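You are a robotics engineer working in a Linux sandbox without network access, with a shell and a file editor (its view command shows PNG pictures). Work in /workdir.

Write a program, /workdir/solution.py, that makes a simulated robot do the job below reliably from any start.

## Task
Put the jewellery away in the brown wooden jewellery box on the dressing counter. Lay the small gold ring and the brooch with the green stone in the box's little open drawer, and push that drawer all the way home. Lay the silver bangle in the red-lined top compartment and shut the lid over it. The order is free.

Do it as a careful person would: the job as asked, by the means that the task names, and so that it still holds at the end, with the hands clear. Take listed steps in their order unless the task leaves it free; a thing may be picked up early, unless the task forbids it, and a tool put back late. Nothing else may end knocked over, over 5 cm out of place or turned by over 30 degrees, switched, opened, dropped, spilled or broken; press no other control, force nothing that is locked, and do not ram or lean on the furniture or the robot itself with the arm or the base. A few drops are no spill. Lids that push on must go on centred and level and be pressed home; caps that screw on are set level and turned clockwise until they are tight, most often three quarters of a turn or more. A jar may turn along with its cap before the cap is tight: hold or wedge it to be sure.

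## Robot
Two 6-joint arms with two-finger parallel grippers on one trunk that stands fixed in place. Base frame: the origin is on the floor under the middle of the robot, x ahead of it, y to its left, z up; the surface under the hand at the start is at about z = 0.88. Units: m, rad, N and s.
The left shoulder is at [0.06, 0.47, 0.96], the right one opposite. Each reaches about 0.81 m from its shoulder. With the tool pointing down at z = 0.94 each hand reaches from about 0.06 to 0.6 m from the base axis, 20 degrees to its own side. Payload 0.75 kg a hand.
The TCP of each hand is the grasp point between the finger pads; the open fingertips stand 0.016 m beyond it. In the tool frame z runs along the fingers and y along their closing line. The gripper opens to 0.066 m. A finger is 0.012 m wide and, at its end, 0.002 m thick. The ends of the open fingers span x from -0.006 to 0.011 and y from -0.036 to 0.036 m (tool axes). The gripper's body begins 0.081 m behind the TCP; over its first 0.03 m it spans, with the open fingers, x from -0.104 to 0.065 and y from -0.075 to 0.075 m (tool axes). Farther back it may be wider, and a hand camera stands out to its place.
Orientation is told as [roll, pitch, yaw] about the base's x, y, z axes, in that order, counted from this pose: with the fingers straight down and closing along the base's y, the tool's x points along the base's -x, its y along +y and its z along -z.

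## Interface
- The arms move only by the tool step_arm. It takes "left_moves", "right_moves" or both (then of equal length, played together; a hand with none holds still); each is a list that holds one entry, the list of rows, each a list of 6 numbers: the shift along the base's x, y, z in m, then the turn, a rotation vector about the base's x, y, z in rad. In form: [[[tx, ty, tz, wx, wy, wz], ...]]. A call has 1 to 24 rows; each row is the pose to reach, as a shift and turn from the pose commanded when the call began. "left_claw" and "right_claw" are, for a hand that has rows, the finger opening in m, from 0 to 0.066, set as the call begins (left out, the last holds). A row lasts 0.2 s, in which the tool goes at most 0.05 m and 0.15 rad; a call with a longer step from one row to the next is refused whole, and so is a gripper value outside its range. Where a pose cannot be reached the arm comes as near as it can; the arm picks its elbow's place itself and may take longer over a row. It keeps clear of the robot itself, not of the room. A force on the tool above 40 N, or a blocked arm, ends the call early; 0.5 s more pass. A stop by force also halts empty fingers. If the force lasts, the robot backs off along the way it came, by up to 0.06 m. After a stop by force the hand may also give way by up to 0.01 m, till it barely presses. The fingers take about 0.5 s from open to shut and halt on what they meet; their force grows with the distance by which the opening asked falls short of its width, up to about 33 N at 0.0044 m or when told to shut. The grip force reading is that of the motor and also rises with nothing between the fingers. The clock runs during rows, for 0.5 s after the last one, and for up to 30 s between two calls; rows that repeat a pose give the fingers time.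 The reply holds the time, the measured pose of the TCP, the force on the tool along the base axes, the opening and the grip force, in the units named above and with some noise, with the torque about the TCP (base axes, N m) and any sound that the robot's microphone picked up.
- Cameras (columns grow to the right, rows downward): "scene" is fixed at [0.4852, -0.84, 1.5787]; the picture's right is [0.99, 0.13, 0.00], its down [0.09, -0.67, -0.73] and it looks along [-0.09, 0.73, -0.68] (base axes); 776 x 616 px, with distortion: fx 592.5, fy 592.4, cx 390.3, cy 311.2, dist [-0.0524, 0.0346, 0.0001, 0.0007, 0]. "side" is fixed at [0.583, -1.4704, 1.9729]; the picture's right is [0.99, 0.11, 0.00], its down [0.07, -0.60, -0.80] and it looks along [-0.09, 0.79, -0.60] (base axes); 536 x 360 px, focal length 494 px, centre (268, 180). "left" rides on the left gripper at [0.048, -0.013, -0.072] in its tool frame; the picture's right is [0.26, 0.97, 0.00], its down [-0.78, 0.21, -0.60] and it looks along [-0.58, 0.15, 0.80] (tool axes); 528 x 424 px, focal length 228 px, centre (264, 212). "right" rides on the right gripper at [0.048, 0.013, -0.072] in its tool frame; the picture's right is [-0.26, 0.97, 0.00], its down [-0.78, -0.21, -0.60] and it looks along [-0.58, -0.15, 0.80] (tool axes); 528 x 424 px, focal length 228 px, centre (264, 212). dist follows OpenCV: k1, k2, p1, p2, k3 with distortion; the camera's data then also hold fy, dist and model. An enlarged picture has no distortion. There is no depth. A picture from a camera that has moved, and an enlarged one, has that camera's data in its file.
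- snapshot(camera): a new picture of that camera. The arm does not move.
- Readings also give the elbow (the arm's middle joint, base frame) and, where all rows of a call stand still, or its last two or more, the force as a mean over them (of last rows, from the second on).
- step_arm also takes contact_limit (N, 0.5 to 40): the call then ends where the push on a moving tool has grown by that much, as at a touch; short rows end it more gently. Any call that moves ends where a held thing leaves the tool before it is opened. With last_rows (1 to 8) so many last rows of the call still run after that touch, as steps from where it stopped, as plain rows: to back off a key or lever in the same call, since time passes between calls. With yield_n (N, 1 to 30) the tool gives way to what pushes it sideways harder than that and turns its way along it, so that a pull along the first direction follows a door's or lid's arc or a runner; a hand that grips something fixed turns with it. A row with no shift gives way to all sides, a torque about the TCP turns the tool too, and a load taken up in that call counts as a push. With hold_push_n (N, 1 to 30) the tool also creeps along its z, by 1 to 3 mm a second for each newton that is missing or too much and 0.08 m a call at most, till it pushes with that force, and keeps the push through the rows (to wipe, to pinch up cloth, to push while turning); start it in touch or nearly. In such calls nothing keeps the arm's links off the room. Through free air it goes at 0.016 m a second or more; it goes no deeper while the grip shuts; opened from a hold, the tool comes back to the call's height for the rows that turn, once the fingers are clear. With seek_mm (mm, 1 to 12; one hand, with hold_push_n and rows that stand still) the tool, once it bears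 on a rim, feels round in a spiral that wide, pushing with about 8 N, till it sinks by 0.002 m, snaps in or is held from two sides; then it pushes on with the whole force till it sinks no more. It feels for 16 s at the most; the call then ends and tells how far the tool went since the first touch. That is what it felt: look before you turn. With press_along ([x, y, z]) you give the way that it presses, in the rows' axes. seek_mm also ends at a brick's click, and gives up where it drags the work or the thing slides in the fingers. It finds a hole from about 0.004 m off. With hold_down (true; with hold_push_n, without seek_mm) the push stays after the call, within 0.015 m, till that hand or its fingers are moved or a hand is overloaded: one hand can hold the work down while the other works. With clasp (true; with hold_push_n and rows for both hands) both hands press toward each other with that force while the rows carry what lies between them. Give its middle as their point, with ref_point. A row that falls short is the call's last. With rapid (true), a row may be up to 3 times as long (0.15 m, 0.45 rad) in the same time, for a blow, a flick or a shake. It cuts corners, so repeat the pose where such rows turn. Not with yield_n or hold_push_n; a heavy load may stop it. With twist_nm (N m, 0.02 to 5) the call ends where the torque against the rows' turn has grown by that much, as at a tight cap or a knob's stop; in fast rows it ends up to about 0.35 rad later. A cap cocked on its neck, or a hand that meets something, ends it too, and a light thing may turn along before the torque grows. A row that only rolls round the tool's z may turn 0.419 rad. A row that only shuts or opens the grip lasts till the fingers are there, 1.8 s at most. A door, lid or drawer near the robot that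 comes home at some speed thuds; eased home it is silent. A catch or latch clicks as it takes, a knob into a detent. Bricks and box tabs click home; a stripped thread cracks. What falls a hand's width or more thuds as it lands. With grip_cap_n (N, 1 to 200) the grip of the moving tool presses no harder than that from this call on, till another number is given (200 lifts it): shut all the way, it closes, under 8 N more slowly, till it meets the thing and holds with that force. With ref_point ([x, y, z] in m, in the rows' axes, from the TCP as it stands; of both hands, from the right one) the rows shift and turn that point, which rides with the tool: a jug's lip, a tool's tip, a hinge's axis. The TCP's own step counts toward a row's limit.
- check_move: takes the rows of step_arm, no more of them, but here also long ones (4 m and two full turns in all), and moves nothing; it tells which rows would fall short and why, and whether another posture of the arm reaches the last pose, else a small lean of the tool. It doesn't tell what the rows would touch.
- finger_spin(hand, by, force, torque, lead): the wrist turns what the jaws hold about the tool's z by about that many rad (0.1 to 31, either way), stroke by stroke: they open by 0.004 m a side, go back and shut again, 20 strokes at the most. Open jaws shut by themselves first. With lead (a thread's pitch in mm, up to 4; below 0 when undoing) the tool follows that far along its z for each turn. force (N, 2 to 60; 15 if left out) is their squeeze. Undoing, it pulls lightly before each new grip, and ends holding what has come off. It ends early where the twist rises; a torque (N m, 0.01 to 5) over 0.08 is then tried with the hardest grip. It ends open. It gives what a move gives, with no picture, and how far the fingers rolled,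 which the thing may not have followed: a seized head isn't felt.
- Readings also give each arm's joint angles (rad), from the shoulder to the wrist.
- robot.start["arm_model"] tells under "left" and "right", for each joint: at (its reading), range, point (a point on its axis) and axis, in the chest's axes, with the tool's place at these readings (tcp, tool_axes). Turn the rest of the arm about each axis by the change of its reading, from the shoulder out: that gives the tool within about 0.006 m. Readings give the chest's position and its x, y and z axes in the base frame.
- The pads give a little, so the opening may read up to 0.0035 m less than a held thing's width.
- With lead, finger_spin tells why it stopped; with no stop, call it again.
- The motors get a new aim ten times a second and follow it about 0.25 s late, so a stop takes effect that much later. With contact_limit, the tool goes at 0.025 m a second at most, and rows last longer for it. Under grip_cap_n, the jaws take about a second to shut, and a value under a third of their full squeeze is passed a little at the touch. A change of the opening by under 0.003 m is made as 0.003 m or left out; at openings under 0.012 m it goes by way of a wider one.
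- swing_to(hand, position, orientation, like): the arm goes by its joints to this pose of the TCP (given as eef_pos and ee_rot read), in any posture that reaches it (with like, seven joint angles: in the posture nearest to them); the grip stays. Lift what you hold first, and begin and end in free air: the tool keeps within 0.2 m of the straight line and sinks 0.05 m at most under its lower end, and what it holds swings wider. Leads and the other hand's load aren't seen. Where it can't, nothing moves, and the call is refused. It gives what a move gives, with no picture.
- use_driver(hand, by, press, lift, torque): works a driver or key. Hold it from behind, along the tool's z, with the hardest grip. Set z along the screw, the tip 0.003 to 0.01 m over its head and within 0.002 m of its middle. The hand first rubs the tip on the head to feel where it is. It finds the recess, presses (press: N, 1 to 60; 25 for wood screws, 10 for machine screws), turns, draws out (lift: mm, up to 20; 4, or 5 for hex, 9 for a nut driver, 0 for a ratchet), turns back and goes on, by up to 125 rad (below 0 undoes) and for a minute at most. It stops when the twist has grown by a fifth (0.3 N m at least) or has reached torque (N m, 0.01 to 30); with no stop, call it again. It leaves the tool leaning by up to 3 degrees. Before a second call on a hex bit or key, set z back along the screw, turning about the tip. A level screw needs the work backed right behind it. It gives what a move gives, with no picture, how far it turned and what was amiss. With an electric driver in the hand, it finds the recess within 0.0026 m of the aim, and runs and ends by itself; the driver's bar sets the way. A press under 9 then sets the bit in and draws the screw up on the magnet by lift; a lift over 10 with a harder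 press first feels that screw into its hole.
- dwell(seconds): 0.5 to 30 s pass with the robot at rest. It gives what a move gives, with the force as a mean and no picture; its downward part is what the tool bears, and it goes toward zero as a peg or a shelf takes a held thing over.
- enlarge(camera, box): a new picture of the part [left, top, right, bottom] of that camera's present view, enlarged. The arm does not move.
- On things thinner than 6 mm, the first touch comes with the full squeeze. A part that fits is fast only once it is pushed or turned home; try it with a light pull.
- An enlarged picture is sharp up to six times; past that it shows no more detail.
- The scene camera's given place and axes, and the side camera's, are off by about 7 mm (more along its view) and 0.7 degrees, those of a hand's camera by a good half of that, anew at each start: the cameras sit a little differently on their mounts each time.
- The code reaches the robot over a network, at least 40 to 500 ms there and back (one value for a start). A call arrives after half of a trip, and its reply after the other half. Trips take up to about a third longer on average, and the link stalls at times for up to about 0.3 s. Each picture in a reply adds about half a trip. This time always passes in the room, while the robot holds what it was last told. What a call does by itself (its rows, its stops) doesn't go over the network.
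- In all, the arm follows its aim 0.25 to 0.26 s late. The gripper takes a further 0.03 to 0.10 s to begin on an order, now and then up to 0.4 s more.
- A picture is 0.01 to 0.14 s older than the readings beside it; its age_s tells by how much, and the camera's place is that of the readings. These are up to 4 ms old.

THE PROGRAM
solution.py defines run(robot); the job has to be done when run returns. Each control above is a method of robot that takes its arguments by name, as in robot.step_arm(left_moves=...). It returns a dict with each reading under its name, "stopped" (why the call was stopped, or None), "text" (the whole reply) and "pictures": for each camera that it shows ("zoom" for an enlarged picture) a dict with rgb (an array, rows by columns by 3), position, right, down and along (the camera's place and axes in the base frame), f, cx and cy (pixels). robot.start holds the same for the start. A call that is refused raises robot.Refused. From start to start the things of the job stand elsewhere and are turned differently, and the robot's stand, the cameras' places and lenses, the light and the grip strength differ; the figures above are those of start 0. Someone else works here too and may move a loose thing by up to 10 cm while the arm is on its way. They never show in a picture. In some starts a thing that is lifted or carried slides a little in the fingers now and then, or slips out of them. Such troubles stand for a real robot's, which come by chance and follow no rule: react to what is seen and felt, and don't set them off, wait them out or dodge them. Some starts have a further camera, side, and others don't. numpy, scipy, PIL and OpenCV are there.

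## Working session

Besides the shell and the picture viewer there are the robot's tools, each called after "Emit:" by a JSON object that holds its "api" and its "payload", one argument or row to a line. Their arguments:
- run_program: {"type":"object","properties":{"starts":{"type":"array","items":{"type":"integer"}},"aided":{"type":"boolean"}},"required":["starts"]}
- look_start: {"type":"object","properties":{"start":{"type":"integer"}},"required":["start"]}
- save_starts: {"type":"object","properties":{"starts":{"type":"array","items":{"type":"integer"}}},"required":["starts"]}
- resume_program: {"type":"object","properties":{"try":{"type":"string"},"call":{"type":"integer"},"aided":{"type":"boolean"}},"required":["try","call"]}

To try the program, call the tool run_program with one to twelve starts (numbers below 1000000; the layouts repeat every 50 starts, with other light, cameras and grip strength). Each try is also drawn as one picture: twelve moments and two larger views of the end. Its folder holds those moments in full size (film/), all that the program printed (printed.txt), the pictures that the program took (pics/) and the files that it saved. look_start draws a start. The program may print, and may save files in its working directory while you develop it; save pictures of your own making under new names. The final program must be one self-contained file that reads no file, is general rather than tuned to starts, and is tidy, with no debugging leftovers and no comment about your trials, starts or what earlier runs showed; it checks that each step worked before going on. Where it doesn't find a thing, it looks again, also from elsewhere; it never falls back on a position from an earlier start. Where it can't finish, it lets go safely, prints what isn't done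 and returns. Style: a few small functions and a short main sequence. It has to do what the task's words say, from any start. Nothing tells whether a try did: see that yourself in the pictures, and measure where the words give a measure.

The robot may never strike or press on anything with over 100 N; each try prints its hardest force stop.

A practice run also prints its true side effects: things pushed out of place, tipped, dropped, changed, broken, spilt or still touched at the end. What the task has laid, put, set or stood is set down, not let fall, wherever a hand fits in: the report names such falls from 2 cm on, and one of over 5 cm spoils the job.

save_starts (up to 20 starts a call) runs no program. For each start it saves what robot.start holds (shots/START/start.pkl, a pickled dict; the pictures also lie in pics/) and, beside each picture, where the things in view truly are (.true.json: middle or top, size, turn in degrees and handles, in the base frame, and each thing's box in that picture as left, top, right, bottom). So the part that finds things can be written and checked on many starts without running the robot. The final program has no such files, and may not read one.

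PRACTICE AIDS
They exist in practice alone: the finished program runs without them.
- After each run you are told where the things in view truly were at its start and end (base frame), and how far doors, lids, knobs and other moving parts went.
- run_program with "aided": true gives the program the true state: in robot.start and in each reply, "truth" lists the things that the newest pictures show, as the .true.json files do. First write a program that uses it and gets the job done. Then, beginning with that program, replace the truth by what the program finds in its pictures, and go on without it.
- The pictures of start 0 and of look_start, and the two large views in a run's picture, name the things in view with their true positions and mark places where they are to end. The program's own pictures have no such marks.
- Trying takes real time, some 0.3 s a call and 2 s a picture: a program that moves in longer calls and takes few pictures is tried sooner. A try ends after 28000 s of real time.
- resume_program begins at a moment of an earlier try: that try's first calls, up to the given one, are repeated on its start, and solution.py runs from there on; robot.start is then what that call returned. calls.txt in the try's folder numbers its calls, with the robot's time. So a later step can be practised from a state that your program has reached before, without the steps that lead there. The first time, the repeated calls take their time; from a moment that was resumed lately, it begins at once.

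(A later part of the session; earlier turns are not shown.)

```bash
cd /workdir && cat src/40_pieces.py src/50_arm.py src/60_room.py
```

```text
# ---------------------------------------------------------------- the pieces

@dataclass(frozen=True)
class Kind:
    """A piece's sizes: outer radius, half height, width where it is gripped, grip point's way from the middle."""
    name: str
    radius: float
    half: float
    width: float
    offset: float

    def fits(self, opening):
        """Whether the shut fingers may have this piece between them."""
        return 0.8 * self.width - 0.002 < opening < self.width + 0.003


RING = Kind("ring", 0.0125, 0.003, 0.025, 0.0)
BROOCH = Kind("brooch", 0.0175, 0.003, 0.035, 0.0)
BANGLE = Kind("bangle", 0.0365, 0.0045, 0.009, 0.032)


def likeness(kind, layers, seen, step):
    """For each cell of a view from above, 0 to 1: how much it looks like the middle of that piece.

    A piece is told by edges that run round it at its radii, given here in mm, and by its colours.
    """
    layers = cv2.GaussianBlur(layers * np.float32([0.5, 1, 1]), (0, 0), 0.0006 / step)
    seen = ndimage.binary_erosion(seen, iterations=2).astype(np.float32)
    along, across = np.gradient(layers, step * 1000, axis=(0, 1))
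    power = (along ** 2 + across ** 2).sum(2)
    grain = ((along + 1j * across) ** 2).sum(2) / (power + 0.02 ** 2)
    light, red, yellow, busy = *np.moveaxis(layers, 2, 0), np.log(np.sqrt(power) + 0.015)
    count = int((kind.radius + 0.008) / step)
    ticks = np.arange(-count, count + 1) * step * 1000
    offsets = ticks[:, None] + 1j * ticks

    def mean(image, inner, outer, twist=0):
        band = ramp(np.minimum(np.abs(offsets) - inner, outer - np.abs(offsets)), -0.5, 0.5)
        total = signal.fftconvolve(image * seen, band * np.exp(-1j * twist * np.angle(offsets)), "same").real
        return total / np.maximum(signal.fftconvolve(seen, band, "same"), band.sum() / 2.5)

    def roundness(*radii):
        return (mean(grain, *radii, 2) + 2 * mean(grain ** 2 / (np.abs(grain) + 1e-6), *radii, 4)) / 3

    if kind is RING:
        gold = mean(yellow, 7, 12)
        marks = [ramp(0.7 * roundness(10.5, 13) + 0.3 * roundness(5, 7.5), 0.12, 0.5),
                 ramp(gold, 0.1, 0.22),
                 ramp(gold - mean(yellow, 14.5, 18), -0.15, 0.15),
                 ramp(gold - mean(yellow, 0, 4), -0.3, -0.05),
                 ramp(mean(red, 7, 12) - mean(red, 0, 4), 0.55, 0.3),
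                 ramp(mean(busy, 6, 13) - mean(busy, 15.5, 20), 0.2, 0.9)]
    elif kind is BROOCH:
        copper, stone, around = mean(red, 9, 16), mean(red, 0, 4.5), mean(busy, 20.5, 25)
        face = (ramp(copper - stone, 0.05, 0.25) * ramp(stone, 0.25, 0.1) * ramp(mean(yellow, 0, 4.5), 0, 0.12)
                * ramp(mean(busy, 8, 18) - around, 0.2, 0.7))
        back = (ramp(mean(red, 0, 14), 0.1, 0.22) * ramp(mean(yellow, 0, 14), 0.12, 0.25)
                * ramp(mean(busy, 15.5, 18.5) - np.maximum(around, mean(busy, 5, 13) - 0.3), 0.2, 0.7))
        marks = [ramp(roundness(16, 18.5), 0.1, 0.45), ramp(copper, 0.03, 0.15), np.maximum(face, 0.8 * back)]
    else:
        marks = [ramp(np.minimum(roundness(27.5, 31), roundness(33, 36)), 0.15, 0.65),
                 ramp(np.abs(mean(red, 29, 35)) + np.abs(mean(yellow, 29, 35)), 0.8, 0.55),
                 ramp(norm(np.dstack([mean(c, 12, 25) - mean(c, 39, 44) for c in (light, red, yellow)])), 1.2, 0.3) / 2 + 0.5]
    return np.prod(marks, 0)


def spot_piece(view, kind, middle, reach, step=0.001):
    """The likeliest places of a piece within reach (x, y) of a point, at its height: [(score, place), ...]."""
    half = np.asarray(reach) + kind.radius + np.array([0.006, 0.006])
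    low = middle - np.r_[half, 0]
    score = cv2.GaussianBlur(likeness(kind, *view.from_above(low, 2 * half, step), step), (0, 0), 0.0008 / step)
    found = []
    for cell in np.argwhere((score == ndimage.maximum_filter(score, int(0.03 / step))) & (score > 0.05)):
        near = tuple(slice(max(c - int(0.005 / step), 0), c + int(0.005 / step) + 1) for c in cell)
        exact = ndimage.center_of_mass(np.maximum(score[near] - 0.75 * score[tuple(cell)], 0))
        found.append((float(score[tuple(cell)]), low + step * np.r_[exact[0] + near[0].start, exact[1] + near[1].start, 0]))
    return sorted(found, key=lambda pair: -pair[0])


def snags(view, kind, place, ways):
    """For each level direction from a piece, the cost of what lies where a finger would come down."""
    step, half = 0.001, np.array([0.06, 0.06, 0.0])
    layers, seen = view.from_above(place - half + kind.half * UP, 2 * half[:2], step)
    busy = np.where(seen, ramp(edginess(cv2.GaussianBlur(layers, (0, 0), 1)), 0.015, 0.06), 0.3)
    out, aside = grid(kind.radius + np.arange(0.004, 0.0131, 0.001), np.arange(-0.007, 0.0071, 0.001)).T
    spots = half + ways[:, None] * out[:, None] + np.cross(UP, ways)[:, None] * aside[:, None]
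    return 8 * ndimage.map_coordinates(busy, np.moveaxis(spots[..., :2] / step, -1, 0), order=1).mean(1)


@dataclass
class Load:
    """A piece in the hand: its middle and its axes in the tool's axes."""
    kind: Kind
    middle: np.ndarray
    axes: np.ndarray

    def rim(self):
        return self.middle + self.kind.radius * circle(16) @ self.axes.T


# ---------------------------------------------------------------- the arms

UPPER_ARM, FOREARM = 0.30585, 0.3
TIP = np.array([0.0028, 0.0, 0.0155])
HAND = TIP + [0, 0, 0.1998]
DOWN = np.diag([-1.0, 1.0, -1.0])
FLANGE = about(1, np.pi / 2)
LOWEST = np.array([-2.0, -0.7, 0.4, -1.9, 0.35, -2.85])
HIGHEST = np.array([2.0, 1.35, 2.2, 1.9, 2.05, 2.85])
# A joint rests short of its aim by its sag, and by its slack against the way it last went.
SAG = np.array([0, -0.021, -0.0055, 0, -0.0015, 0])
SLACK = np.array([0.002, 0.0175, 0.008, 0.0025, 0.003, 0.003])
SHOULDER_FRICTION = 4.5
OPEN = 0.066
# Sections of a finger: way back from its tip, least and greatest x, inner and outer face from the pad.
FINGER = np.array([[0.0, -0.005, 0.005, 0.0, 0.0016],
                   [0.02, -0.012, 0.012, 0.002, 0.010],
                   [0.035, -0.018, 0.017, 0.003, 0.017],
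                   [0.05, -0.024, 0.022, 0.0045, 0.022],
                   [0.068, -0.031, 0.027, 0.006, 0.026],
                   [0.085, -0.031, 0.027, 0.0, 0.026]])


def forward(q):
    """Elbow, wrist and tip as seen from the shoulder, and the tool's axes, for joint angles."""
    upper = about(2, q[..., 0]) @ about(1, q[..., 1])
    fore = upper @ about(1, q[..., 2] - np.pi / 2)
    R = fore @ about(0, q[..., 3]) @ about(1, q[..., 4]) @ about(0, q[..., 5]) @ FLANGE
    elbow = UPPER_ARM * upper[..., 2]
    wrist = elbow + FOREARM * fore[..., 0]
    return elbow, wrist, wrist + R @ HAND, R


def point_arm(point, link):
    """The first three joints' angles that bring the end of a link on the elbow, given in the forearm's axes, to a point.

    Where that is out of reach, the link lines up with the upper arm.
    """
    (x, y, z), (ahead, aside, above) = np.moveaxis(point, -1, 0), np.moveaxis(link, -1, 0)
    out, length = np.sqrt(np.maximum(x * x + y * y - aside ** 2, 0)), np.hypot(ahead, above)
    bend = np.arccos(np.clip((out ** 2 + z * z - UPPER_ARM ** 2 - length ** 2) / (2 * UPPER_ARM * length), -1, 1))
    rise = np.arctan2(z, out) + np.arctan2(length * np.sin(bend), UPPER_ARM + length * np.cos(bend))
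    return np.arctan2(y, x) - np.arctan2(aside, out), np.pi / 2 - rise, bend + np.arctan2(above, ahead)


def inverse(p, R):
    """Joint angles for a pose as seen from the shoulder."""
    waist, shoulder, elbow = point_arm(p - R @ HAND, np.array([FOREARM, 0, 0]))
    M = about(1, np.pi / 2 - shoulder - elbow) @ about(2, -waist) @ R @ FLANGE.T
    return np.stack([waist, shoulder, elbow, np.arctan2(M[..., 1, 0], -M[..., 2, 0]),
                     np.arccos(np.clip(M[..., 0, 0], -1, 1)), np.arctan2(M[..., 0, 1], M[..., 0, 2])], -1)


def stiff_wristed(p, wrist):
    """Joint angles that bring the tip to p, as seen from the shoulder, with given angles of the wrist's three joints."""
    hand = about(0, wrist[..., 0]) @ about(1, wrist[..., 1]) @ about(0, wrist[..., 2]) @ FLANGE @ HAND
    return np.stack(np.broadcast_arrays(*point_arm(p, hand + [FOREARM, 0, 0]), *np.moveaxis(wrist, -1, 0)), -1)


def finger_points(opening, pitch):
    """Points on the corners of both fingers, from the tip, in the tool's axes: (2, n, 3)."""
    back = np.linspace(0, FINGER[-1, 0], int(FINGER[-1, 0] / pitch) + 1)
    least, most, inner, outer = (np.interp(back, FINGER[:, 0], column) for column in FINGER.T[1:])
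    one = np.concatenate([np.c_[x, y + opening / 2, -back] for x in (least, most) for y in (inner, outer)])
    return np.array([one, one * [1, -1, 1]])


def hand_balls(opening, pitch):
    """Balls that make up a hand: their middles, from the tip, in the tool's axes, and their radii."""
    fingers = finger_points(opening, pitch).reshape(-1, 3)
    groups = [(fingers, 0.0),
              (grid([-0.012, 0.008], np.linspace(-0.064, 0.064, 9), [-0.102]), 0.016),
              (grid([-0.022, 0.018], [-0.03, 0, 0.03], [-0.102]), 0.017),
              (grid([0.051], [-0.012, 0.012], [-0.098]), 0.017),
              (grid([-0.075, -0.098], [-0.011, 0.011], [-0.115, -0.138]), 0.019),
              (grid([0.0], [0.0], [-0.14, -0.175, -0.215]), 0.042)]
    return np.concatenate([g for g, _ in groups]), np.concatenate([np.full(len(g), r) for g, r in groups])


class Arm:
    """One arm. Its joint angles q and its base are the true ones, as far as the pictures have told them."""

    def __init__(self, robot, name):
        self.robot, self.name = robot, name
        self.side = 1 if name == "left" else -1
        self.shoulder = np.array([0.06, 0.47 * self.side, 0.96])
        self.rest = np.array([0.9 * self.side, -0.35, 1.6, 0, 1.75, 0])
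        self.error = np.zeros(9)
        self.spread = np.diag(np.r_[0.025, 0.02, 0.02, 0.06, 0.06, 0.06, 0.012, 0.012, 0.004] ** 2)
        self.lag, self.way = SAG, np.zeros(6)
        self.read(robot.start)
        self.aim, self.load, self.other, self.knows_box = self.reading, None, None, False
        self.lens_given = np.array([0.0483, -0.0125 * self.side, -0.0729]) - TIP
        self.lens_axes = about(2, -0.2593 * self.side) @ about(1, -0.6397) @ about(2, np.pi / 2)
        self.lens, self.lens_spread = self.lens_given, np.eye(3) * 0.004 ** 2
        self.white = whiteness(robot.start["pictures"][name]["rgb"])
        self.find_lens(make_view(robot.start["pictures"][name], self.white))

    @property
    def q(self):
        return self.reading + self.error[:6]

    @property
    def base(self):
        return self.shoulder + self.error[6:]

    @property
    def parked(self):
        return norm(self.q - self.rest) < 0.3

    def pose(self, q=None):
        _, _, p, R = forward(self.q if q is None else q)
        return self.base + p, R

    def joints(self, p, R):
        return inverse(p - self.base, R)

    def balls(self, q, opening, pitch):
        """Balls that make up the hand, its load and the forearm: their middles, radii and the margins they need."""
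        elbow, wrist, p, R = forward(q)
        hand, radii = hand_balls(opening, pitch)
        if self.load:
            hand, radii = np.r_[hand, self.load.rim()], np.r_[radii, 0 * self.load.rim()[:, 0]]
        margins = np.r_[np.clip(0.006 - 0.08 * hand[:, 2], 0.006, 0.02), np.full(8, 0.02)]
        forearm = wrist[..., None, :] + np.linspace(0.12, 1, 8)[:, None] * (elbow - wrist)[..., None, :]
        hand = p[..., None, :] + hand @ np.swapaxes(R, -1, -2)
        return self.base + np.concatenate([hand, forearm], -2), np.r_[radii, np.full(8, 0.04)], margins

    def read(self, reply):
        """Take in the readings. The bearing is the downward push, as told by the shoulder's torque beyond its friction."""
        R = Rotation.from_euler("xyz", reply[self.name + "_ee_rot"]).as_matrix() @ DOWN
        self.reading = inverse(reply[self.name + "_eef_pos"] + R @ TIP - self.shoulder, R)
        self.opening = reply[self.name + "_gripper_width"]
        lever = reply[self.name + "_eef_pos"] - self.shoulder
        moment = np.cross(lever, reply[self.name + "_contact_force"]) + reply[self.name + "_torque"]
        self.bearing = (-moment @ about(2, self.reading[0])[:, 1] - SHOULDER_FRICTION) / norm(lever[:2])

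    def reset_aim(self):
        """Command the present pose outright, so that the rows to come count from a known one."""
        self.aim = self.reading + self.lag
        _, _, p, R = forward(self.aim)
        self.read(self.robot.swing_to(hand=self.name, position=(self.shoulder + p - R @ TIP).tolist(),
                                      orientation=Rotation.from_matrix(R @ DOWN).as_euler("xyz").tolist()))

    def send(self, aims, **options):
        """Command joint angles, one set to a row."""
        for first in range(0, len(aims), 24):
            _, _, p, R = forward(np.r_[[self.aim], aims[first:first + 24]])
            p = p - R @ TIP
            rows = np.c_[p[1:] - p[0], Rotation.from_matrix(R[1:] @ R[0].T).as_rotvec()]
            reply = self.robot.step_arm(**{self.name + "_moves": [rows.tolist()]}, **options)
            self.aim = aims[first:first + 24][-1]
            self.read(reply)
            if reply["stopped"]:
                self.aim, self.way = self.reading, np.zeros(6)
                raise Trouble(f"the {self.name} arm was stopped: {reply['stopped']}")

    def move(self, path, speed=1.0, learn=True):
        """Follow joint angles. The aim leads each joint by its friction and by the lag seen so far."""
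        here, mark, aims = self.q, self.q, [self.aim]
        for q in path:
            moved = np.abs(q - mark) > 0.003
            self.way, mark = np.where(moved, np.sign(q - mark), self.way), np.where(moved, q, mark)
            lead = self.lag + SLACK * self.way - self.error[:6]
            aims.extend(np.linspace(here, q, 8) + lead)
            here = q
        _, _, p, R = forward(np.array(aims))
        turns = Rotation.from_matrix(R[1:] @ np.swapaxes(R[:-1], 1, 2)).magnitude()
        clock = np.r_[0, np.cumsum(np.maximum(norm(np.diff(p, axis=0)) / 0.045, turns / 0.14))] / speed
        ticks = np.linspace(0, clock[-1], int(clock[-1]) + 2)[1:]
        self.send(np.array([np.interp(ticks, clock, joint) for joint in np.transpose(aims)]).T)
        if norm(self.pose()[0] - self.pose(here)[0]) > 0.03:
            self.reset_aim()
            raise Trouble(f"the {self.name} arm fell short")
        if learn and self.bearing < 0:
            self.lag = np.clip(self.lag + 0.5 * (here - self.q), SAG - 0.025, SAG + 0.025)

    def go(self, p, R, within=0.003, tries=4):
        """Go a short way to a pose and correct until the tip is within so much of it, or rests on something."""
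        for _ in range(tries):
            self.move([self.joints(p, R)], 0.4)
            miss = norm((self.pose()[0] - p) * [1, 1, 0.6])
            if self.bearing > 0 and miss > 0.007:
                raise Trouble(f"something is in the {self.name} hand's way")
            if self.bearing > 0 or miss < within:
                break

    def lift(self, height):
        p, R = self.pose()
        self.move([np.clip(self.joints(p + height * UP, R), LOWEST - 0.1, HIGHEST + 0.1)], 0.4, learn=False)

    def grip(self, opening):
        self.send(np.array([self.aim] * 2), **{self.name + "_claw": opening})

    def place_view(self, view, error):
        """A view of the hand camera put where it is for a given error of the readings."""
        _, _, p, R = forward(self.reading + error[:6])
        return replace(view, p=self.shoulder + error[6:] + p + R @ self.lens, R=R @ self.lens_axes)

    def look(self, frame=None):
        """A view from the hand camera, or an enlarged part of it, with the fingers blanked out."""
        reply = self.robot.enlarge(camera=self.name, box=frame) if frame else self.robot.snapshot(camera=self.name)
        view = make_view(reply["pictures"]["zoom" if frame else self.name], self.white)
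        R = view.R @ self.lens_axes.T
        self.reading = inverse(view.p - R @ self.lens_given - self.shoulder, R)
        if not frame and self.opening > OPEN - 0.002 and np.trace(self.lens_spread) > 0.0007 ** 2:
            self.find_lens(view)
        on_hand = replace(view, p=self.lens, R=self.lens_axes)
        for finger in finger_points(self.opening, 0.017):
            hull = cv2.convexHull(on_hand.project(finger).astype(np.int32))
            cv2.fillConvexPoly(view.clear, hull, 0)
            cv2.polylines(view.clear, [hull], True, 0, int(view.f / 30))
        return self.place_view(view, self.error)

    def find_lens(self, view):
        """Learn where the camera sits on the hand from the edges of the dark, empty fingers."""
        corners = np.array([[-0.0135, 0.0023, -0.0255], [-0.0049, 0, 0], [0.0049, 0, 0], [0.0049, 0.0015, 0],
                            [0.0093, 0.0102, -0.0205]]) + [0, self.opening / 2, 0]
        lines = np.array([np.linspace(corners[a], corners[b], 16)[2:-2] for a, b in ((0, 1), (1, 2), (3, 4))])
        lines = np.concatenate([lines, lines[:, ::-1] * [1, -1, 1]])
        light = np.exp(view.layers[..., 0])

        def aim(lens, points):
            return replace(view, p=lens, R=self.lens_axes).project(points)

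        def find_edges(lens, reach):
            pixels = aim(lens, lines)
            normals = np.gradient(pixels, axis=1)[..., ::-1].reshape(-1, 2) * [1, -1]
            normals /= norm(normals)[:, None]
            pixels, offsets = pixels.reshape(-1, 2), np.arange(-reach - 2, reach + 2.1, 0.5)
            values = view.sample(light, pixels[:, None] + offsets[:, None] * normals[:, None])
            dark = ndimage.minimum_filter1d(values, 11, axis=1) < 65
            shift, height = strongest_steps(ndimage.gaussian_filter1d(values, 1.5, order=1, axis=1) * dark, offsets, reach)
            good = height > 6
            return lines.reshape(-1, 3)[good], (pixels + shift[:, None] * normals)[good], normals[good], len(good)

        lens, spread, share = refine(self.lens, self.lens_spread, aim, find_edges, (24, 14, 8, 4, 3))
        if share > 0.6:
            self.error[6:] -= self.knows_box * self.pose()[1] @ (lens - self.lens)
            self.lens, self.lens_spread = lens, spread

    def see_box(self, view, guesses):
        """Fit the best of some guesses of the box to a view, and learn the error of the readings from it.

        Where none fits well, the box may have been shifted, or its lid may have fallen shut.
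        """
        def unpack(state):
            return Box(*state[9:]), self.place_view(view, state[:9])

        def fit(box, play, reaches):
            spread = np.diag(np.r_[np.full(6, 0.004), np.full(3, 0.0015), play] ** 2)
            spread[:9, :9] += self.spread
            return fit_outline(unpack, np.r_[self.error, box.state], spread, reaches)

        near = NARROWING if self.knows_box else (80,) + NARROWING
        fits = [fit(box, [0.002, 0.002, 0.02, 0.004, 0.02], near) for box in guesses]
        if max(share for _, _, share in fits) < 0.7:
            for box in guesses + [replace(guesses[0], lid=0.0)]:
                state, spread, share = fit(box, [0.03, 0.03, 0.15, 0.01, 0.1], (80,) + NARROWING)
                fits.append((state, spread, share - 0.12))
        state, spread, share = max(fits, key=lambda fit: fit[2])
        if share < 0.4:
            raise Trouble(f"the {self.name} hand does not see the box where it was")
        self.error, self.spread, self.knows_box = state[:9], spread[:9, :9], True
        return Box(*state[9:]).within_stops()

# ---------------------------------------------------------------- the room

MAP_LOW, MAP_SIZE, MAP_STEP = np.array([0.1, -0.8, COUNTER]), (0.7, 1.6, 0.4), 0.007


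def edginess(layers):
    """How sharply the colour changes at each cell."""
    steps = np.stack(np.gradient(layers * np.float32([0.5, 1, 1]), axis=(0, 1)), -1)
    return np.sqrt((steps ** 2).sum((2, 3)))


def free_strip(view, box, cells):
    """The bare strip along the counter's front: its front edge, and its back edge for each column of cells."""
    layers = cv2.GaussianBlur(view.layers, (0, 0), 0.8)
    rough = (edginess(layers) > 0.055) | (norm(layers[..., 1:]) > 0.12) | (layers[..., 0] < 4.3)
    pixels = view.project(cells)
    boxed = (box.cast(view.p, (cells - view.p).reshape(-1, 3))[1] > 0).reshape(cells.shape[:2])
    seen = (view.sample(view.clear, pixels) > 0.99) & ~ndimage.binary_dilation(boxed, iterations=3)
    rough = seen & (view.sample(cv2.GaussianBlur(rough.astype(np.float32), (0, 0), 1.5), pixels) > 0.3)
    xs = cells[:, 0, 0]
    light = (np.exp(view.sample(layers[..., 0], pixels)) * seen).sum(1) / np.maximum(seen.sum(1), 1)
    front = xs[np.argmax(ndimage.gaussian_filter1d(light, 2, order=1) * (xs < box.x) * (xs > box.x - 0.22))]
    labels, _ = ndimage.label(ndimage.binary_closing(rough & (xs > front + 0.04)[:, None], iterations=2))
    reach = np.array(ndimage.maximum(cells[..., 0], labels, np.arange(labels.max() + 1)))
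    things = (labels > 0) & (reach[labels] > front + 0.24)
    back = np.where(things.any(0), xs[things.argmax(0)], np.inf)
    usual = np.median(back[np.isfinite(back)])
    return front, np.minimum(back, np.where(seen[np.searchsorted(xs, usual) + 3], usual + 0.04, usual))


class Room:
    """What a hand must keep clear of: the box, the counter, the things behind its bare front strip, the other arm.

    Those things are taken to rise toward the wall, but to be flat round a piece that lies in view.
    """

    def __init__(self, view, box):
        self.box, self.balls = box, []
        cells = MAP_LOW + grid(*[np.arange(0, s, MAP_STEP) for s in MAP_SIZE[:2]], [0.0])
        self.cells = cells.reshape(len(np.arange(0, MAP_SIZE[0], MAP_STEP)), -1, 3)
        self.front, back = free_strip(view, box, self.cells)
        depth = ndimage.distance_transform_edt(self.cells[..., 0] >= back) * MAP_STEP
        self.height = np.interp(depth, [0, MAP_STEP, 0.09, 0.12, 0.16, 0.25], [0, 0.05, 0.06, 0.115, 0.125, 0.3])
        self.flatten({})

    def flatten(self, pieces):
        for kind, place in pieces.items():
            self.height[norm(self.cells[..., :2] - place[:2]) < kind.radius + 0.035] = 0
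        solid = self.height[..., None] > np.arange(0, MAP_SIZE[2], MAP_STEP)
        self.field = np.float32(ndimage.distance_transform_edt(~solid) - ndimage.distance_transform_edt(solid)) * MAP_STEP

    def clutter(self, points):
        """Signed distance of points from the things at the back."""
        return ndimage.map_coordinates(self.field, np.moveaxis((points - MAP_LOW) / MAP_STEP, -1, 0), order=1, mode="nearest")

    def distance(self, points):
        least = np.minimum(np.minimum(self.box.distance(points), self.clutter(points) + 0.008), points[..., 2] - COUNTER + 0.008)
        for middle, radius in self.balls:
            least = np.minimum(least, norm(points - middle) - radius)
        return least

    def exposure(self, points):
        """The cost of having a piece at points near the counter's edge."""
        return (np.maximum(self.front + 0.12 - points[..., 0], 0) / 0.04) ** 2

    def having(self, box):
        """The same room with the box in another state."""
        other = copy(self)
        other.box = box
        return other

    def shared_with(self, arm, postures):
        """The same room with an arm in it, standing in any of the postures."""
        other = copy(self)
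        points, radii, margins = arm.balls(postures, arm.opening, 0.04)
        other.balls = [ball for row in points for ball in zip(row, radii + margins + 0.01)]
        return other
```

```bash
cd /workdir && cat src/70_plan.py
```

```text
# ---------------------------------------------------------------- choosing poses and paths

YAWS, TILTS = np.radians(np.arange(0, 360, 15)), np.radians(np.arange(-45, 46, 7.5))
# The tool's axes by [yaw, roll, pitch]. Without roll the fingers close along a level line.
TURNS = about(2, YAWS)[:, None, None] @ about(0, TILTS)[:, None] @ about(1, TILTS) @ DOWN
LEVEL = TURNS[:, len(TILTS) // 2, None]
# The cost of laying a piece down askew, by the tool's [roll, pitch] and the pitch at which it was taken.
ASKEW = (np.arccos(np.cos(TILTS)[:, None, None] * np.cos(TILTS[:, None] - TILTS)) / 0.24) ** 3
# Angles of the wrist's last joint, one of which a carry passes. Taking and laying cost more the farther they are from it.
SPINS = np.linspace(-2.7, 2.7, 10)
# How much wider than a piece the fingers open to take it and to let it go.
SPARE, RELEASE = 0.012, 0.007
# How far over its goal the tip arrives: on the counter and in the box.
HOVER, HIGH = 0.035, 0.055
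RELAY_COST = 4
TOUCHING = 40


def cheapest(costs, what):
    """The index of the least cost, if that is bearable."""
    if not costs.min() < TOUCHING:
        raise Trouble(f"no hand can {what}")
    return np.unravel_index(costs.argmin(), costs.shape)


def strain(q):
    """The cost of a posture. It grows near the joints' ends, most of all as the elbow straightens."""
    slack = np.minimum(q - LOWEST, HIGHEST - q)
    cost = 2 * (np.maximum(1 - slack / [0.1, 0.1, 0.4, 0.8, 0.2, 0.15], 0) ** 2).sum(-1)
    return np.where(slack.min(-1) >= 0, cost, np.inf)


def crowding(arm, room, q, opening, pitch, spares):
    """For each spare, the cost of lack of room round an arm: none with its margins and that spare, TOUCHING at a touch."""
    points, radii, margins = arm.balls(q, opening, pitch)
    gaps = room.distance(points) - radii
    return [TOUCHING * np.maximum(1 - (gaps / (margins + spare)).min(-1), 0) ** 3 for spare in spares]


def rate(arm, room, p, R, opening, spare=0.0, rise=HIGH):
    """The cost of poses, by the arm's strain there and a little above, and by lack of room."""
    q = arm.joints(p, R)
    cost = (strain(q) + strain(arm.joints(p + rise * UP, R))) / 2
    possible = np.isfinite(cost)
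    cost[possible] += crowding(arm, room, q[possible], opening, 0.007, [spare])[0]
    return cost


def resting_tip(kind, place, R, middle, askew=0.0):
    """Where the tip is when a piece, held with its middle at that point of the tool, is down on a place."""
    way = (R @ middle[..., None])[..., 0]
    fingers = 0.005 * np.abs(R[..., 2, 0]) + kind.width / 2 * np.abs(R[..., 2, 1])
    way[..., 2] = -np.maximum(kind.half + kind.radius * np.sin(askew) - way[..., 2], fingers)
    return place - way


def grip_points(kind):
    """The ways to hold a piece: its middle in the tool's axes. A bangle may hang out to either side."""
    return np.array([[0, side * kind.offset, -0.0045] for side in ((1, -1) if kind.offset else (1,))])


def rate_holds(arm, room, kind, places, turns, spare):
    """The costs of holding a piece on places, by [place, grip point, yaw, roll, pitch, spin]."""
    p = resting_tip(kind, places[:, None, None, None, None], turns, grip_points(kind)[:, None, None, None])
    R = np.broadcast_to(turns, p.shape + (3,))
    return rate(arm, room, p, R, kind.width + spare)[..., None] + 0.3 * np.abs(arm.joints(p, R)[..., 5:] - SPINS)


def rate_taking(arm, room, kind, places):
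    """The costs of taking a piece from places, by [place, grip point, yaw, pitch, spin]."""
    return rate_holds(arm, room, kind, places, LEVEL, SPARE)[:, :, :, 0] + (TILTS[:, None] / 0.5) ** 2


def rate_laying(arm, room, kind, places):
    """The least costs of laying a piece on any of the places, by [grip point, pitch at which it is taken, spin]."""
    return (rate_holds(arm, room, kind, places, TURNS, RELEASE).min((0, 2))[:, :, :, None] + ASKEW[..., None]).min((1, 2))


def homes(box, kind, laid):
    """The places in the box where a piece may go, given those laid before."""
    if kind is BANGLE:
        return box.world(grid([0], [-0.028, -0.02, 0, 0.02, 0.028], [TOP_FLOOR]))
    across = np.linspace(-0.04, 0.04, 9) if laid.keys() - {BANGLE} else [-0.035, -0.028, 0.028, 0.035]
    places = grid(0.046 + box.drawer / 2 + np.array([0, 0.004]), across, [DRAWER_FLOOR])
    for other in laid.values():
        places = places[norm(places - other) > 0.042]
    return box.world(places)


def is_home(box, kind, place):
    x, y, z = box.local(place)
    if kind is BANGLE:
        return abs(z - TOP_FLOOR) < 0.005 and abs(x) < 0.01 and abs(y) < 0.042
    return abs(z - DRAWER_FLOOR) < 0.005 and x < FRONT + box.drawer - kind.radius and abs(y) < 0.072 - kind.radius


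def staging_places(room, arms, loose):
    """Bare spots of the counter that are near to the given arms."""
    places = grid(np.arange(room.front + 0.06, 0.6, 0.025), np.arange(-0.35, 0.36, 0.025), [COUNTER])
    space = np.min([room.clutter(places) + 0.015, room.box.distance(places + 0.02 * UP)]
                   + [norm(places - place) - 0.03 for place in loose], 0)
    far = np.max([norm(places - arm.base) for arm in arms], 0)
    cost = np.maximum(far, 0.45) - 0.5 * np.minimum(space, 0.1) + 0.02 * room.exposure(places)
    return places[np.argsort(np.where(space > 0.055, cost, 9))[:48:2]]


def choose_grip(arms, room, kind, place, view, places, loose):
    """How to take a piece so that it can be laid on one of the places, if need be by way of the counter.

    Returns the arm, the grip point, the tool's axes, and the spot where it is to be handed on or None.
    """
    rough = snags(view, kind, place, LEVEL[:, 0, 0, :, 1])
    rough = np.array([np.roll(rough, len(YAWS) // 2), rough])
    rough = rough if kind.offset else rough.max(0)
    taking = np.array([rate_taking(arm, room, kind, place[None])[0] + rough[..., None, None] for arm in arms])
    laying = np.array([rate_laying(arm, room, kind, places) for arm in arms])
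    spots, onward = [None], laying[None]
    if (taking.min(2) + laying).min() > taking.min() + RELAY_COST:
        stages = staging_places(room, arms, loose)
        if room.box.covered:
            stages = np.r_[stages, room.box.world(grid([0], [-0.03, 0, 0.03], [LID_TOP]))]
        there = np.array([rate_taking(arm, room, kind, stages).min(2) for arm in arms]).swapaxes(0, 1)
        rest = (there + laying).min((1, 2, 3, 4)) + room.exposure(stages) + RELAY_COST
        spots, onward = spots + list(stages), np.r_[onward, there + rest.reshape(-1, 1, 1, 1, 1)]
    spot, which, side, yaw, pitch, _ = cheapest(taking + onward[:, :, :, None], f"take the {kind.name}")
    return arms[which], grip_points(kind)[side], LEVEL[yaw, 0, pitch], spots[spot]


def choose_laying(arm, room, places):
    """The best of the places for the piece in the hand, the tool's axes there, and how far askew it comes down."""
    load = arm.load
    askew = np.arccos(np.clip(TURNS[..., 2, :] @ load.axes[:, 2], -1, 1))
    R, askew = TURNS[askew < 0.6], askew[askew < 0.6]
    p = resting_tip(load.kind, places[:, None], R, load.middle, askew)
    cost = rate(arm, room, p, np.broadcast_to(R, p.shape + (3,)), load.kind.width + RELEASE) + (askew / 0.24) ** 3
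    place, best = cheapest(cost + 0.3 * norm(arm.joints(p, R) - arm.q), f"lay the {load.kind.name} down")
    return places[place], R[best], askew[best]


def viewpoint(arm, room, target, distances, favourite):
    """Joint angles that show a target above the fingers, if possible from the favourite direction."""
    R = TURNS[::2].reshape(-1, 3, 3)
    sight = R @ arm.lens_axes @ about(0, 0.33) @ UP
    distances = np.array(distances)[:, None]
    p = target - distances[..., None] * sight - R @ arm.lens
    R = np.broadcast_to(R, p.shape + (3,))
    q = arm.joints(p, R)
    cost = rate(arm, room, p, R, OPEN, 0.06, 0) + 8 * norm(sight + favourite) ** 2 + 15 * (distances - distances[0])
    return q[cheapest(cost + 0.4 * norm(q - arm.q), "look there")]


def cheapest_way(costs, start, end):
    """The cells of a lattice of costs that lead from one cell to another at the least sum."""
    steps = grid(*[[-1, 0, 1]] * 3)
    lengths, costs = 0.3 * norm(steps), np.pad(costs, 1, constant_values=np.inf)
    total, way = np.full(costs.shape, np.inf), [np.add(start, 1)]
    total[tuple(np.add(end, 1))] = 0
    for _ in range(sum(costs.shape) + 20):
        total = np.minimum(total, costs + ndimage.grey_erosion(total, structure=-lengths.reshape(3, 3, 3)))
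    while total[tuple(way[-1])] > 0:
        way.append(way[-1] + steps[(total[tuple((way[-1] + steps).T)] + lengths + ~steps.any(1)).argmin()])
    return tuple(np.transpose(way) - 1)


def find_path(arm, room, goal):
    """Joint angles that lead to the goal, bent aside and up to keep clear. A load goes low and well over the counter."""
    def crowded(q):
        tight, narrow = crowding(arm, room, q, arm.opening, 0.028, [0.003, 0.03])
        return 5 * tight + narrow

    if not arm.other.parked:
        room = room.shared_with(arm.other, arm.other.q[None])
    straight = np.linspace(arm.q, goal, 37)
    if not arm.load and crowded(straight).max() < 0.1:
        return straight[1:]
    count = int(max(norm(np.diff(arm.pose(straight)[0], axis=0)).sum() / 0.018, norm((goal - arm.q)[3:]) / 0.13, 8))
    shares = np.arange(-5, count + 6)[:, None] / count
    p = arm.pose(arm.q + shares * (goal - arm.q))[0]
    first, last = p[5], p[-6]
    p[:, 2:] = first[2] + ramp(shares, 0, 1) * (last - first)[2]
    shifts = 0.02 * grid([0], range(-8, 9), range(-4, 11)).reshape(17, 15, 3) @ about(2, np.arctan2(*(last - first)[1::-1])).T
    tips, wrists = p[:, None, None] + shifts, (arm.q + ramp(shares, 0.1, 0.8) * (goal - arm.q))[:, None, None, 3:]
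    q = stiff_wristed(tips - arm.base, wrists)
    costs = crowded(q) + np.minimum(0.3 * strain(q), 5 * TOUCHING) + norm(shifts)
    if arm.load:
        costs += 20 * np.abs(tips[..., 2] - COUNTER - HOVER - 0.01) + room.exposure(tips)
    path = q[cheapest_way(costs, (5, 8, 4), (count + 5, 8, 4))]
    for _ in range(2):
        path[1:-1] = (path[:-2] + 2 * path[1:-1] + path[2:]) / 4
    costs = crowded(path)
    if costs.max() > TOUCHING + max(costs[0], costs[-1]):
        raise Trouble(f"no clear way for the {arm.name} arm")
    return path[1:]
```

```bash
cd /workdir && cat src/80_steps.py
```

```text
# ---------------------------------------------------------------- handling the pieces

def travel(arm, room, q):
    arm.move(find_path(arm, room, q), 0.6 if arm.load else 1.0, learn=False)


def view_from(arm, room, target, distances, favourite):
    travel(arm, room, viewpoint(arm, room, target, distances, favourite))
    arm.grip(OPEN)
    return arm.look()


def feel(arm, p, R, way, beyond):
    """Advance along a way, in small steps from short of p. Returns where the tip stalls, or None if it gets beyond."""
    arm.go(p - 0.01 * way, R)
    for depth in np.arange(-0.007, beyond + 0.01, 0.003):
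        before = (arm.pose()[0] - p) @ way
        arm.move([arm.joints(p + depth * way, R)], learn=False)
        reached = (arm.pose()[0] - p) @ way
        bears = way[2] < 0 and arm.bearing > 0 and depth - reached > 0.0015
        if reached - before < 0.0015 and (bears or depth - reached > 0.007):
            return p + reached * way
        if reached > beyond:
            break
    return None


def touch_down(arm, p, R):
    """Lower the tip to the surface near p. Returns where that is."""
    rest = feel(arm, p + 0.003 * UP, R, -UP, 0.018)
    if rest is None:
        raise Trouble("the fingers met nothing")
    arm.move([arm.q], learn=False)
    return rest


def sight(view, kind, place, reach, least):
    """Where a piece rests, near a place and at its height, or None where nothing has the least likeness."""
    found = spot_piece(view, kind, place + kind.half * UP, (reach, reach))
    found = [spot for score, spot in found if score > least and norm((spot - place)[:2]) < reach]
    return found[0] - kind.half * UP if found else None


def check_hold(arm):
    if not arm.load.kind.fits(arm.opening):
        raise Trouble(f"the {arm.load.kind.name} is not in the hand")


def take(arm, room, kind, place, middle, R):
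    """Pick a piece up from about a place. The hand follows it by sight all the way down, and feels for the surface."""
    def tip():
        return resting_tip(kind, place, R, middle)

    def follow():
        seen = sight(arm.look(), kind, place, 0.018, 0.22)
        if seen is None:
            raise Trouble(f"the {kind.name} is not where it was")
        return seen

    arm.grip(kind.width + SPARE)
    travel(arm, room, arm.joints(tip() + HOVER * UP, R))
    place = follow()
    for _ in range(3):
        arm.go(tip() + 0.018 * UP, R, 0.002)
        before, place = place, follow()
        if norm(place - before) < 0.004:
            break
    for _ in range(4):
        place = place + touch_down(arm, tip(), R) - tip()
        seen = sight(arm.look(), kind, place, 0.018, 0.22)
        place = place if seen is None else seen
        off = np.abs((tip() - arm.pose()[0]) @ R)
        if off[0] < 0.003 + 0.1 * kind.offset and off[1] < 0.0045:
            break
        arm.lift(0.016)
    else:
        raise Trouble(f"the fingers do not get round the {kind.name}")
    p, R_now = arm.pose()
    arm.grip(0.0)
    if not kind.fits(arm.opening):
        arm.grip(kind.width + SPARE)
        raise Trouble(f"the fingers missed the {kind.name}")
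    arm.load = Load(kind, np.r_[0, middle[1], 0] + (place + kind.half * UP - p) @ R_now * [1, 0, 1], R_now.T)
    arm.lift(HOVER)
    check_hold(arm)


def check_load(arm, view):
    """See how the piece sits in the fingers, in case it has slid."""
    check_hold(arm)
    load = arm.load
    own = replace(view, p=(arm.lens - load.middle) @ load.axes, R=load.axes.T @ arm.lens_axes)
    seen = sight(own, load.kind, -load.kind.half * UP, 0.015, 0.25)
    if seen is not None:
        load.middle = load.middle + load.axes @ (seen * [1, 1, 0]) * [1, 0, 1]


def let_go(arm):
    width, arm.load = max(arm.load.kind.width, arm.opening), None
    arm.grip(width + RELEASE)
    arm.lift(HIGH)


def set_on_counter(arm, room, places):
    """Set the piece in the hand down on one of the places. Returns that place."""
    place, R, askew = choose_laying(arm, room, places)
    p = resting_tip(arm.load.kind, place, R, arm.load.middle, askew)
    travel(arm, room, arm.joints(p + HOVER * UP, R))
    touch_down(arm, p, R)
    let_go(arm)
    return place


def lay_in_box(arm, room, places):
    """Lower the piece in the hand to one of the places, finding the box anew on the way. Returns that place."""
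    place, R, askew = choose_laying(arm, room, places)
    local = room.box.local(place)

    def tip():
        return resting_tip(arm.load.kind, room.box.world(local), R, arm.load.middle, askew)

    travel(arm, room, arm.joints(tip() + HIGH * UP, R))
    for height in (HOVER + 0.005, 0.018):
        view = arm.look()
        check_load(arm, view)
        before, room.box = room.box, arm.see_box(view, [room.box])
        if (np.abs(room.box.state - before.state) > [0.02, 0.02, 0.15, 0.01, 0.2]).any():
            raise Trouble("the box is not as it was")
        arm.go(tip() + height * UP, R, 0.0015)
    arm.go(tip() + 0.006 * UP, R, 0.0025, 2)
    check_hold(arm)
    let_go(arm)
    return room.box.world(local)


# ---------------------------------------------------------------- shutting the box

STRADDLE = 0.042


def astride_lid(box, angle, across, R):
    """Where the tip is when the lid's edge, at that angle, leans on the front finger: on its very end when nearly shut."""
    edge = box.world(HINGE + np.stack(np.broadcast_arrays(0.1015 * np.cos(angle), across, 0.1015 * np.sin(angle)), -1))
    forth = R[..., 1] * np.sign(R[..., 1] @ box.axes[:, 0])[..., None]
    return edge + np.interp(angle, [0, 0.2], [0.003, 0.012]) * R[..., 2] - STRADDLE / 2 * forth


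def choose_lid_hold(arms, room):
    """The arm, the place across the lid and the tool's axes for the whole swing."""
    box, across = room.box, np.array([-0.05, 0, 0.05])[:, None]
    lean, side, pitch = grid(np.radians([15, 22, 30, 37]), [-np.pi / 2, np.pi / 2], TILTS).T
    R = box.axes @ about(1, lean) @ about(2, side) @ about(1, pitch) @ DOWN
    costs = 15 * np.abs(across) + (pitch / 0.6) ** 2 + ((lean - 0.45) / 0.2) ** 2
    for angle in np.linspace(box.lid, 0.25, 3):
        p = astride_lid(box, angle, across, R)
        costs = costs + np.array([rate(arm, room.having(replace(box, lid=0)), p, np.broadcast_to(R, p.shape + (3,)), STRADDLE)
                                  for arm in arms])
    which, place, best = cheapest(costs, "shut the lid")
    return arms[which], across[place, 0], R[best]


def lower_lid(arm, room, across, R):
    """Swing the lid down between the fingers: the rear one pushes it, and the front one keeps it from falling."""
    box = room.box
    start = astride_lid(box, box.lid - 0.13, across, R)
    arm.grip(STRADDLE)
    travel(arm, room, arm.joints(start - 0.045 * R[:, 2], R))
    arm.go(start - 0.03 * R[:, 2], R)
    arm.go(start, R, tries=2)
    path = [astride_lid(box, angle, across, R) for angle in np.linspace(box.lid - 0.13, 0.05, 14)]
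    arm.move([arm.joints(p, R) for p in path], 0.15, learn=False)
    arm.move([arm.joints(path[-1] + 0.012 * box.axes[:, 0], R)], 0.04, learn=False)
    room.box = replace(box, lid=0.0)
    arm.lift(HOVER)


def beside_drawer(box, across, R):
    """Where the tip of the shut fingers is as they touch the drawer's face, so far across from its middle."""
    fingers = finger_points(0, 0.004).reshape(-1, 3) @ np.swapaxes(box.axes.T @ R, -1, -2)
    out = -np.where(fingers[..., 2] < 0.013, fingers[..., 0], 0).min(-1)
    return box.world(np.stack(np.broadcast_arrays(FRONT + box.drawer + out, across, 0.021), -1))


def choose_drawer_push(arm, room):
    """The cost, the place across the drawer's face, and the tool's axes at the start and at the end of the push."""
    across, R = np.array([-0.055, -0.025, 0.025, 0.055])[:, None], TURNS.reshape(-1, 3, 3)
    shut, out = room.having(replace(room.box, drawer=0)), room.box.axes[:, 0]
    starts, ends = (rate(arm, state, beside_drawer(state.box, across, R) + 0.009 * out,
                         np.broadcast_to(R, (len(across),) + R.shape), 0) for state in (room, shut))
    costs = ends + 0.5 * np.minimum(starts, 10) + 15 * np.abs(across) + 2 * (1 + R[:, 2, 2])
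    place, last = np.unravel_index(costs.argmin(), costs.shape)
    first = (starts[place] + (Rotation.from_matrix(R @ R[last].T).magnitude() / 0.4) ** 2).argmin()
    return ends[place, last] + starts[place, first], (across[place, 0], R[first], R[last])


def drawer_path(arm, box, across, first, last):
    """Joint angles that push the drawer from where it stands to nearly home."""
    shares = np.linspace(0, max(1 - 0.008 / max(box.drawer, 1e-3), 0), 7)
    turns = turn(shares[:, None] * Rotation.from_matrix(last @ first.T).as_rotvec()) @ first
    return np.array([arm.joints(beside_drawer(replace(box, drawer=(1 - share) * box.drawer), across, R), R)
                     for share, R in zip(shares, turns)])


def choose_hold_down(arm, room, across):
    """The cost, the point on the shut lid and the tool's axes for holding the box down, in line with the push."""
    spots = grid([-0.028, 0, 0.028], np.linspace(-0.06, 0.06, 5), [LID_TOP])
    toward = np.arctan2(*(room.box.world(0 * UP) - arm.base)[1::-1])
    yaw, lean, spin = grid(toward + np.radians([-40, -20, 0, 20, 40]), np.radians(np.arange(0, 76, 12.5)), YAWS[::3]).T
    R = about(2, yaw) @ about(1, -lean) @ about(2, spin) @ DOWN
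    p = room.box.world(spots)[:, None] + 0.005 * np.sin(lean)[:, None] * UP
    costs = rate(arm, room, p + 0.01 * UP, np.broadcast_to(R, p.shape + (3,)), 0) + 0.5 * lean ** 2
    costs += 20 * np.abs(spots[:, 1:2] - across) + 15 * norm(spots[:, :2])[:, None]
    spot, best = np.unravel_index(costs.argmin(), costs.shape)
    return costs.min(), (p[spot, best], R[best])


def choose_shutting(arms, room):
    """The arm that pushes the drawer, how it does that, and how the other one holds the box."""
    options = []
    for arm in arms:
        cost, push = choose_drawer_push(arm, room)
        shared = room.shared_with(arm, drawer_path(arm, room.box, *push)[[0, -1]])
        more, hold = choose_hold_down(arm.other, shared, push[0]) if np.isfinite(cost) else (0, None)
        options.append((cost + more, arm, push, hold))
    return options[cheapest(np.array([option[0] for option in options]), "shut the drawer")[0]][1:]


def hold_down(arm, room, p, R):
    """Press the lid home with the shut fingers and keep pressing, so that the box cannot slide."""
    arm.grip(0.0)
    travel(arm, room, arm.joints(p + HOVER * UP, R))
    rest = touch_down(arm, p, R)
    for depth in np.arange(0.004, 0.021, 0.003):
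        arm.move([arm.joints(rest - depth * UP, R)], learn=False)
        if arm.bearing > 7:
            break


def push_drawer(arm, room, across, first, last):
    def start():
        return beside_drawer(room.box, across, first) + 0.008 * room.box.axes[:, 0]

    arm.grip(0.0)
    travel(arm, room, arm.joints(start() + (HOVER + 0.01) * UP, first))
    room.box = arm.see_box(arm.look(), [room.box])
    arm.go(start() + 0.02 * UP, first)
    arm.go(start(), first)
    arm.move(drawer_path(arm, room.box, across, first, last), 0.15, learn=False)
    room.box = replace(room.box, drawer=0.0)
    home, out = beside_drawer(room.box, across, last), room.box.axes[:, 0]
    feel(arm, home, last, -out, 0.004)
    arm.move([arm.joints(home + 0.015 * out + z * UP, last) for z in (0, HOVER)], 0.4, learn=False)
```

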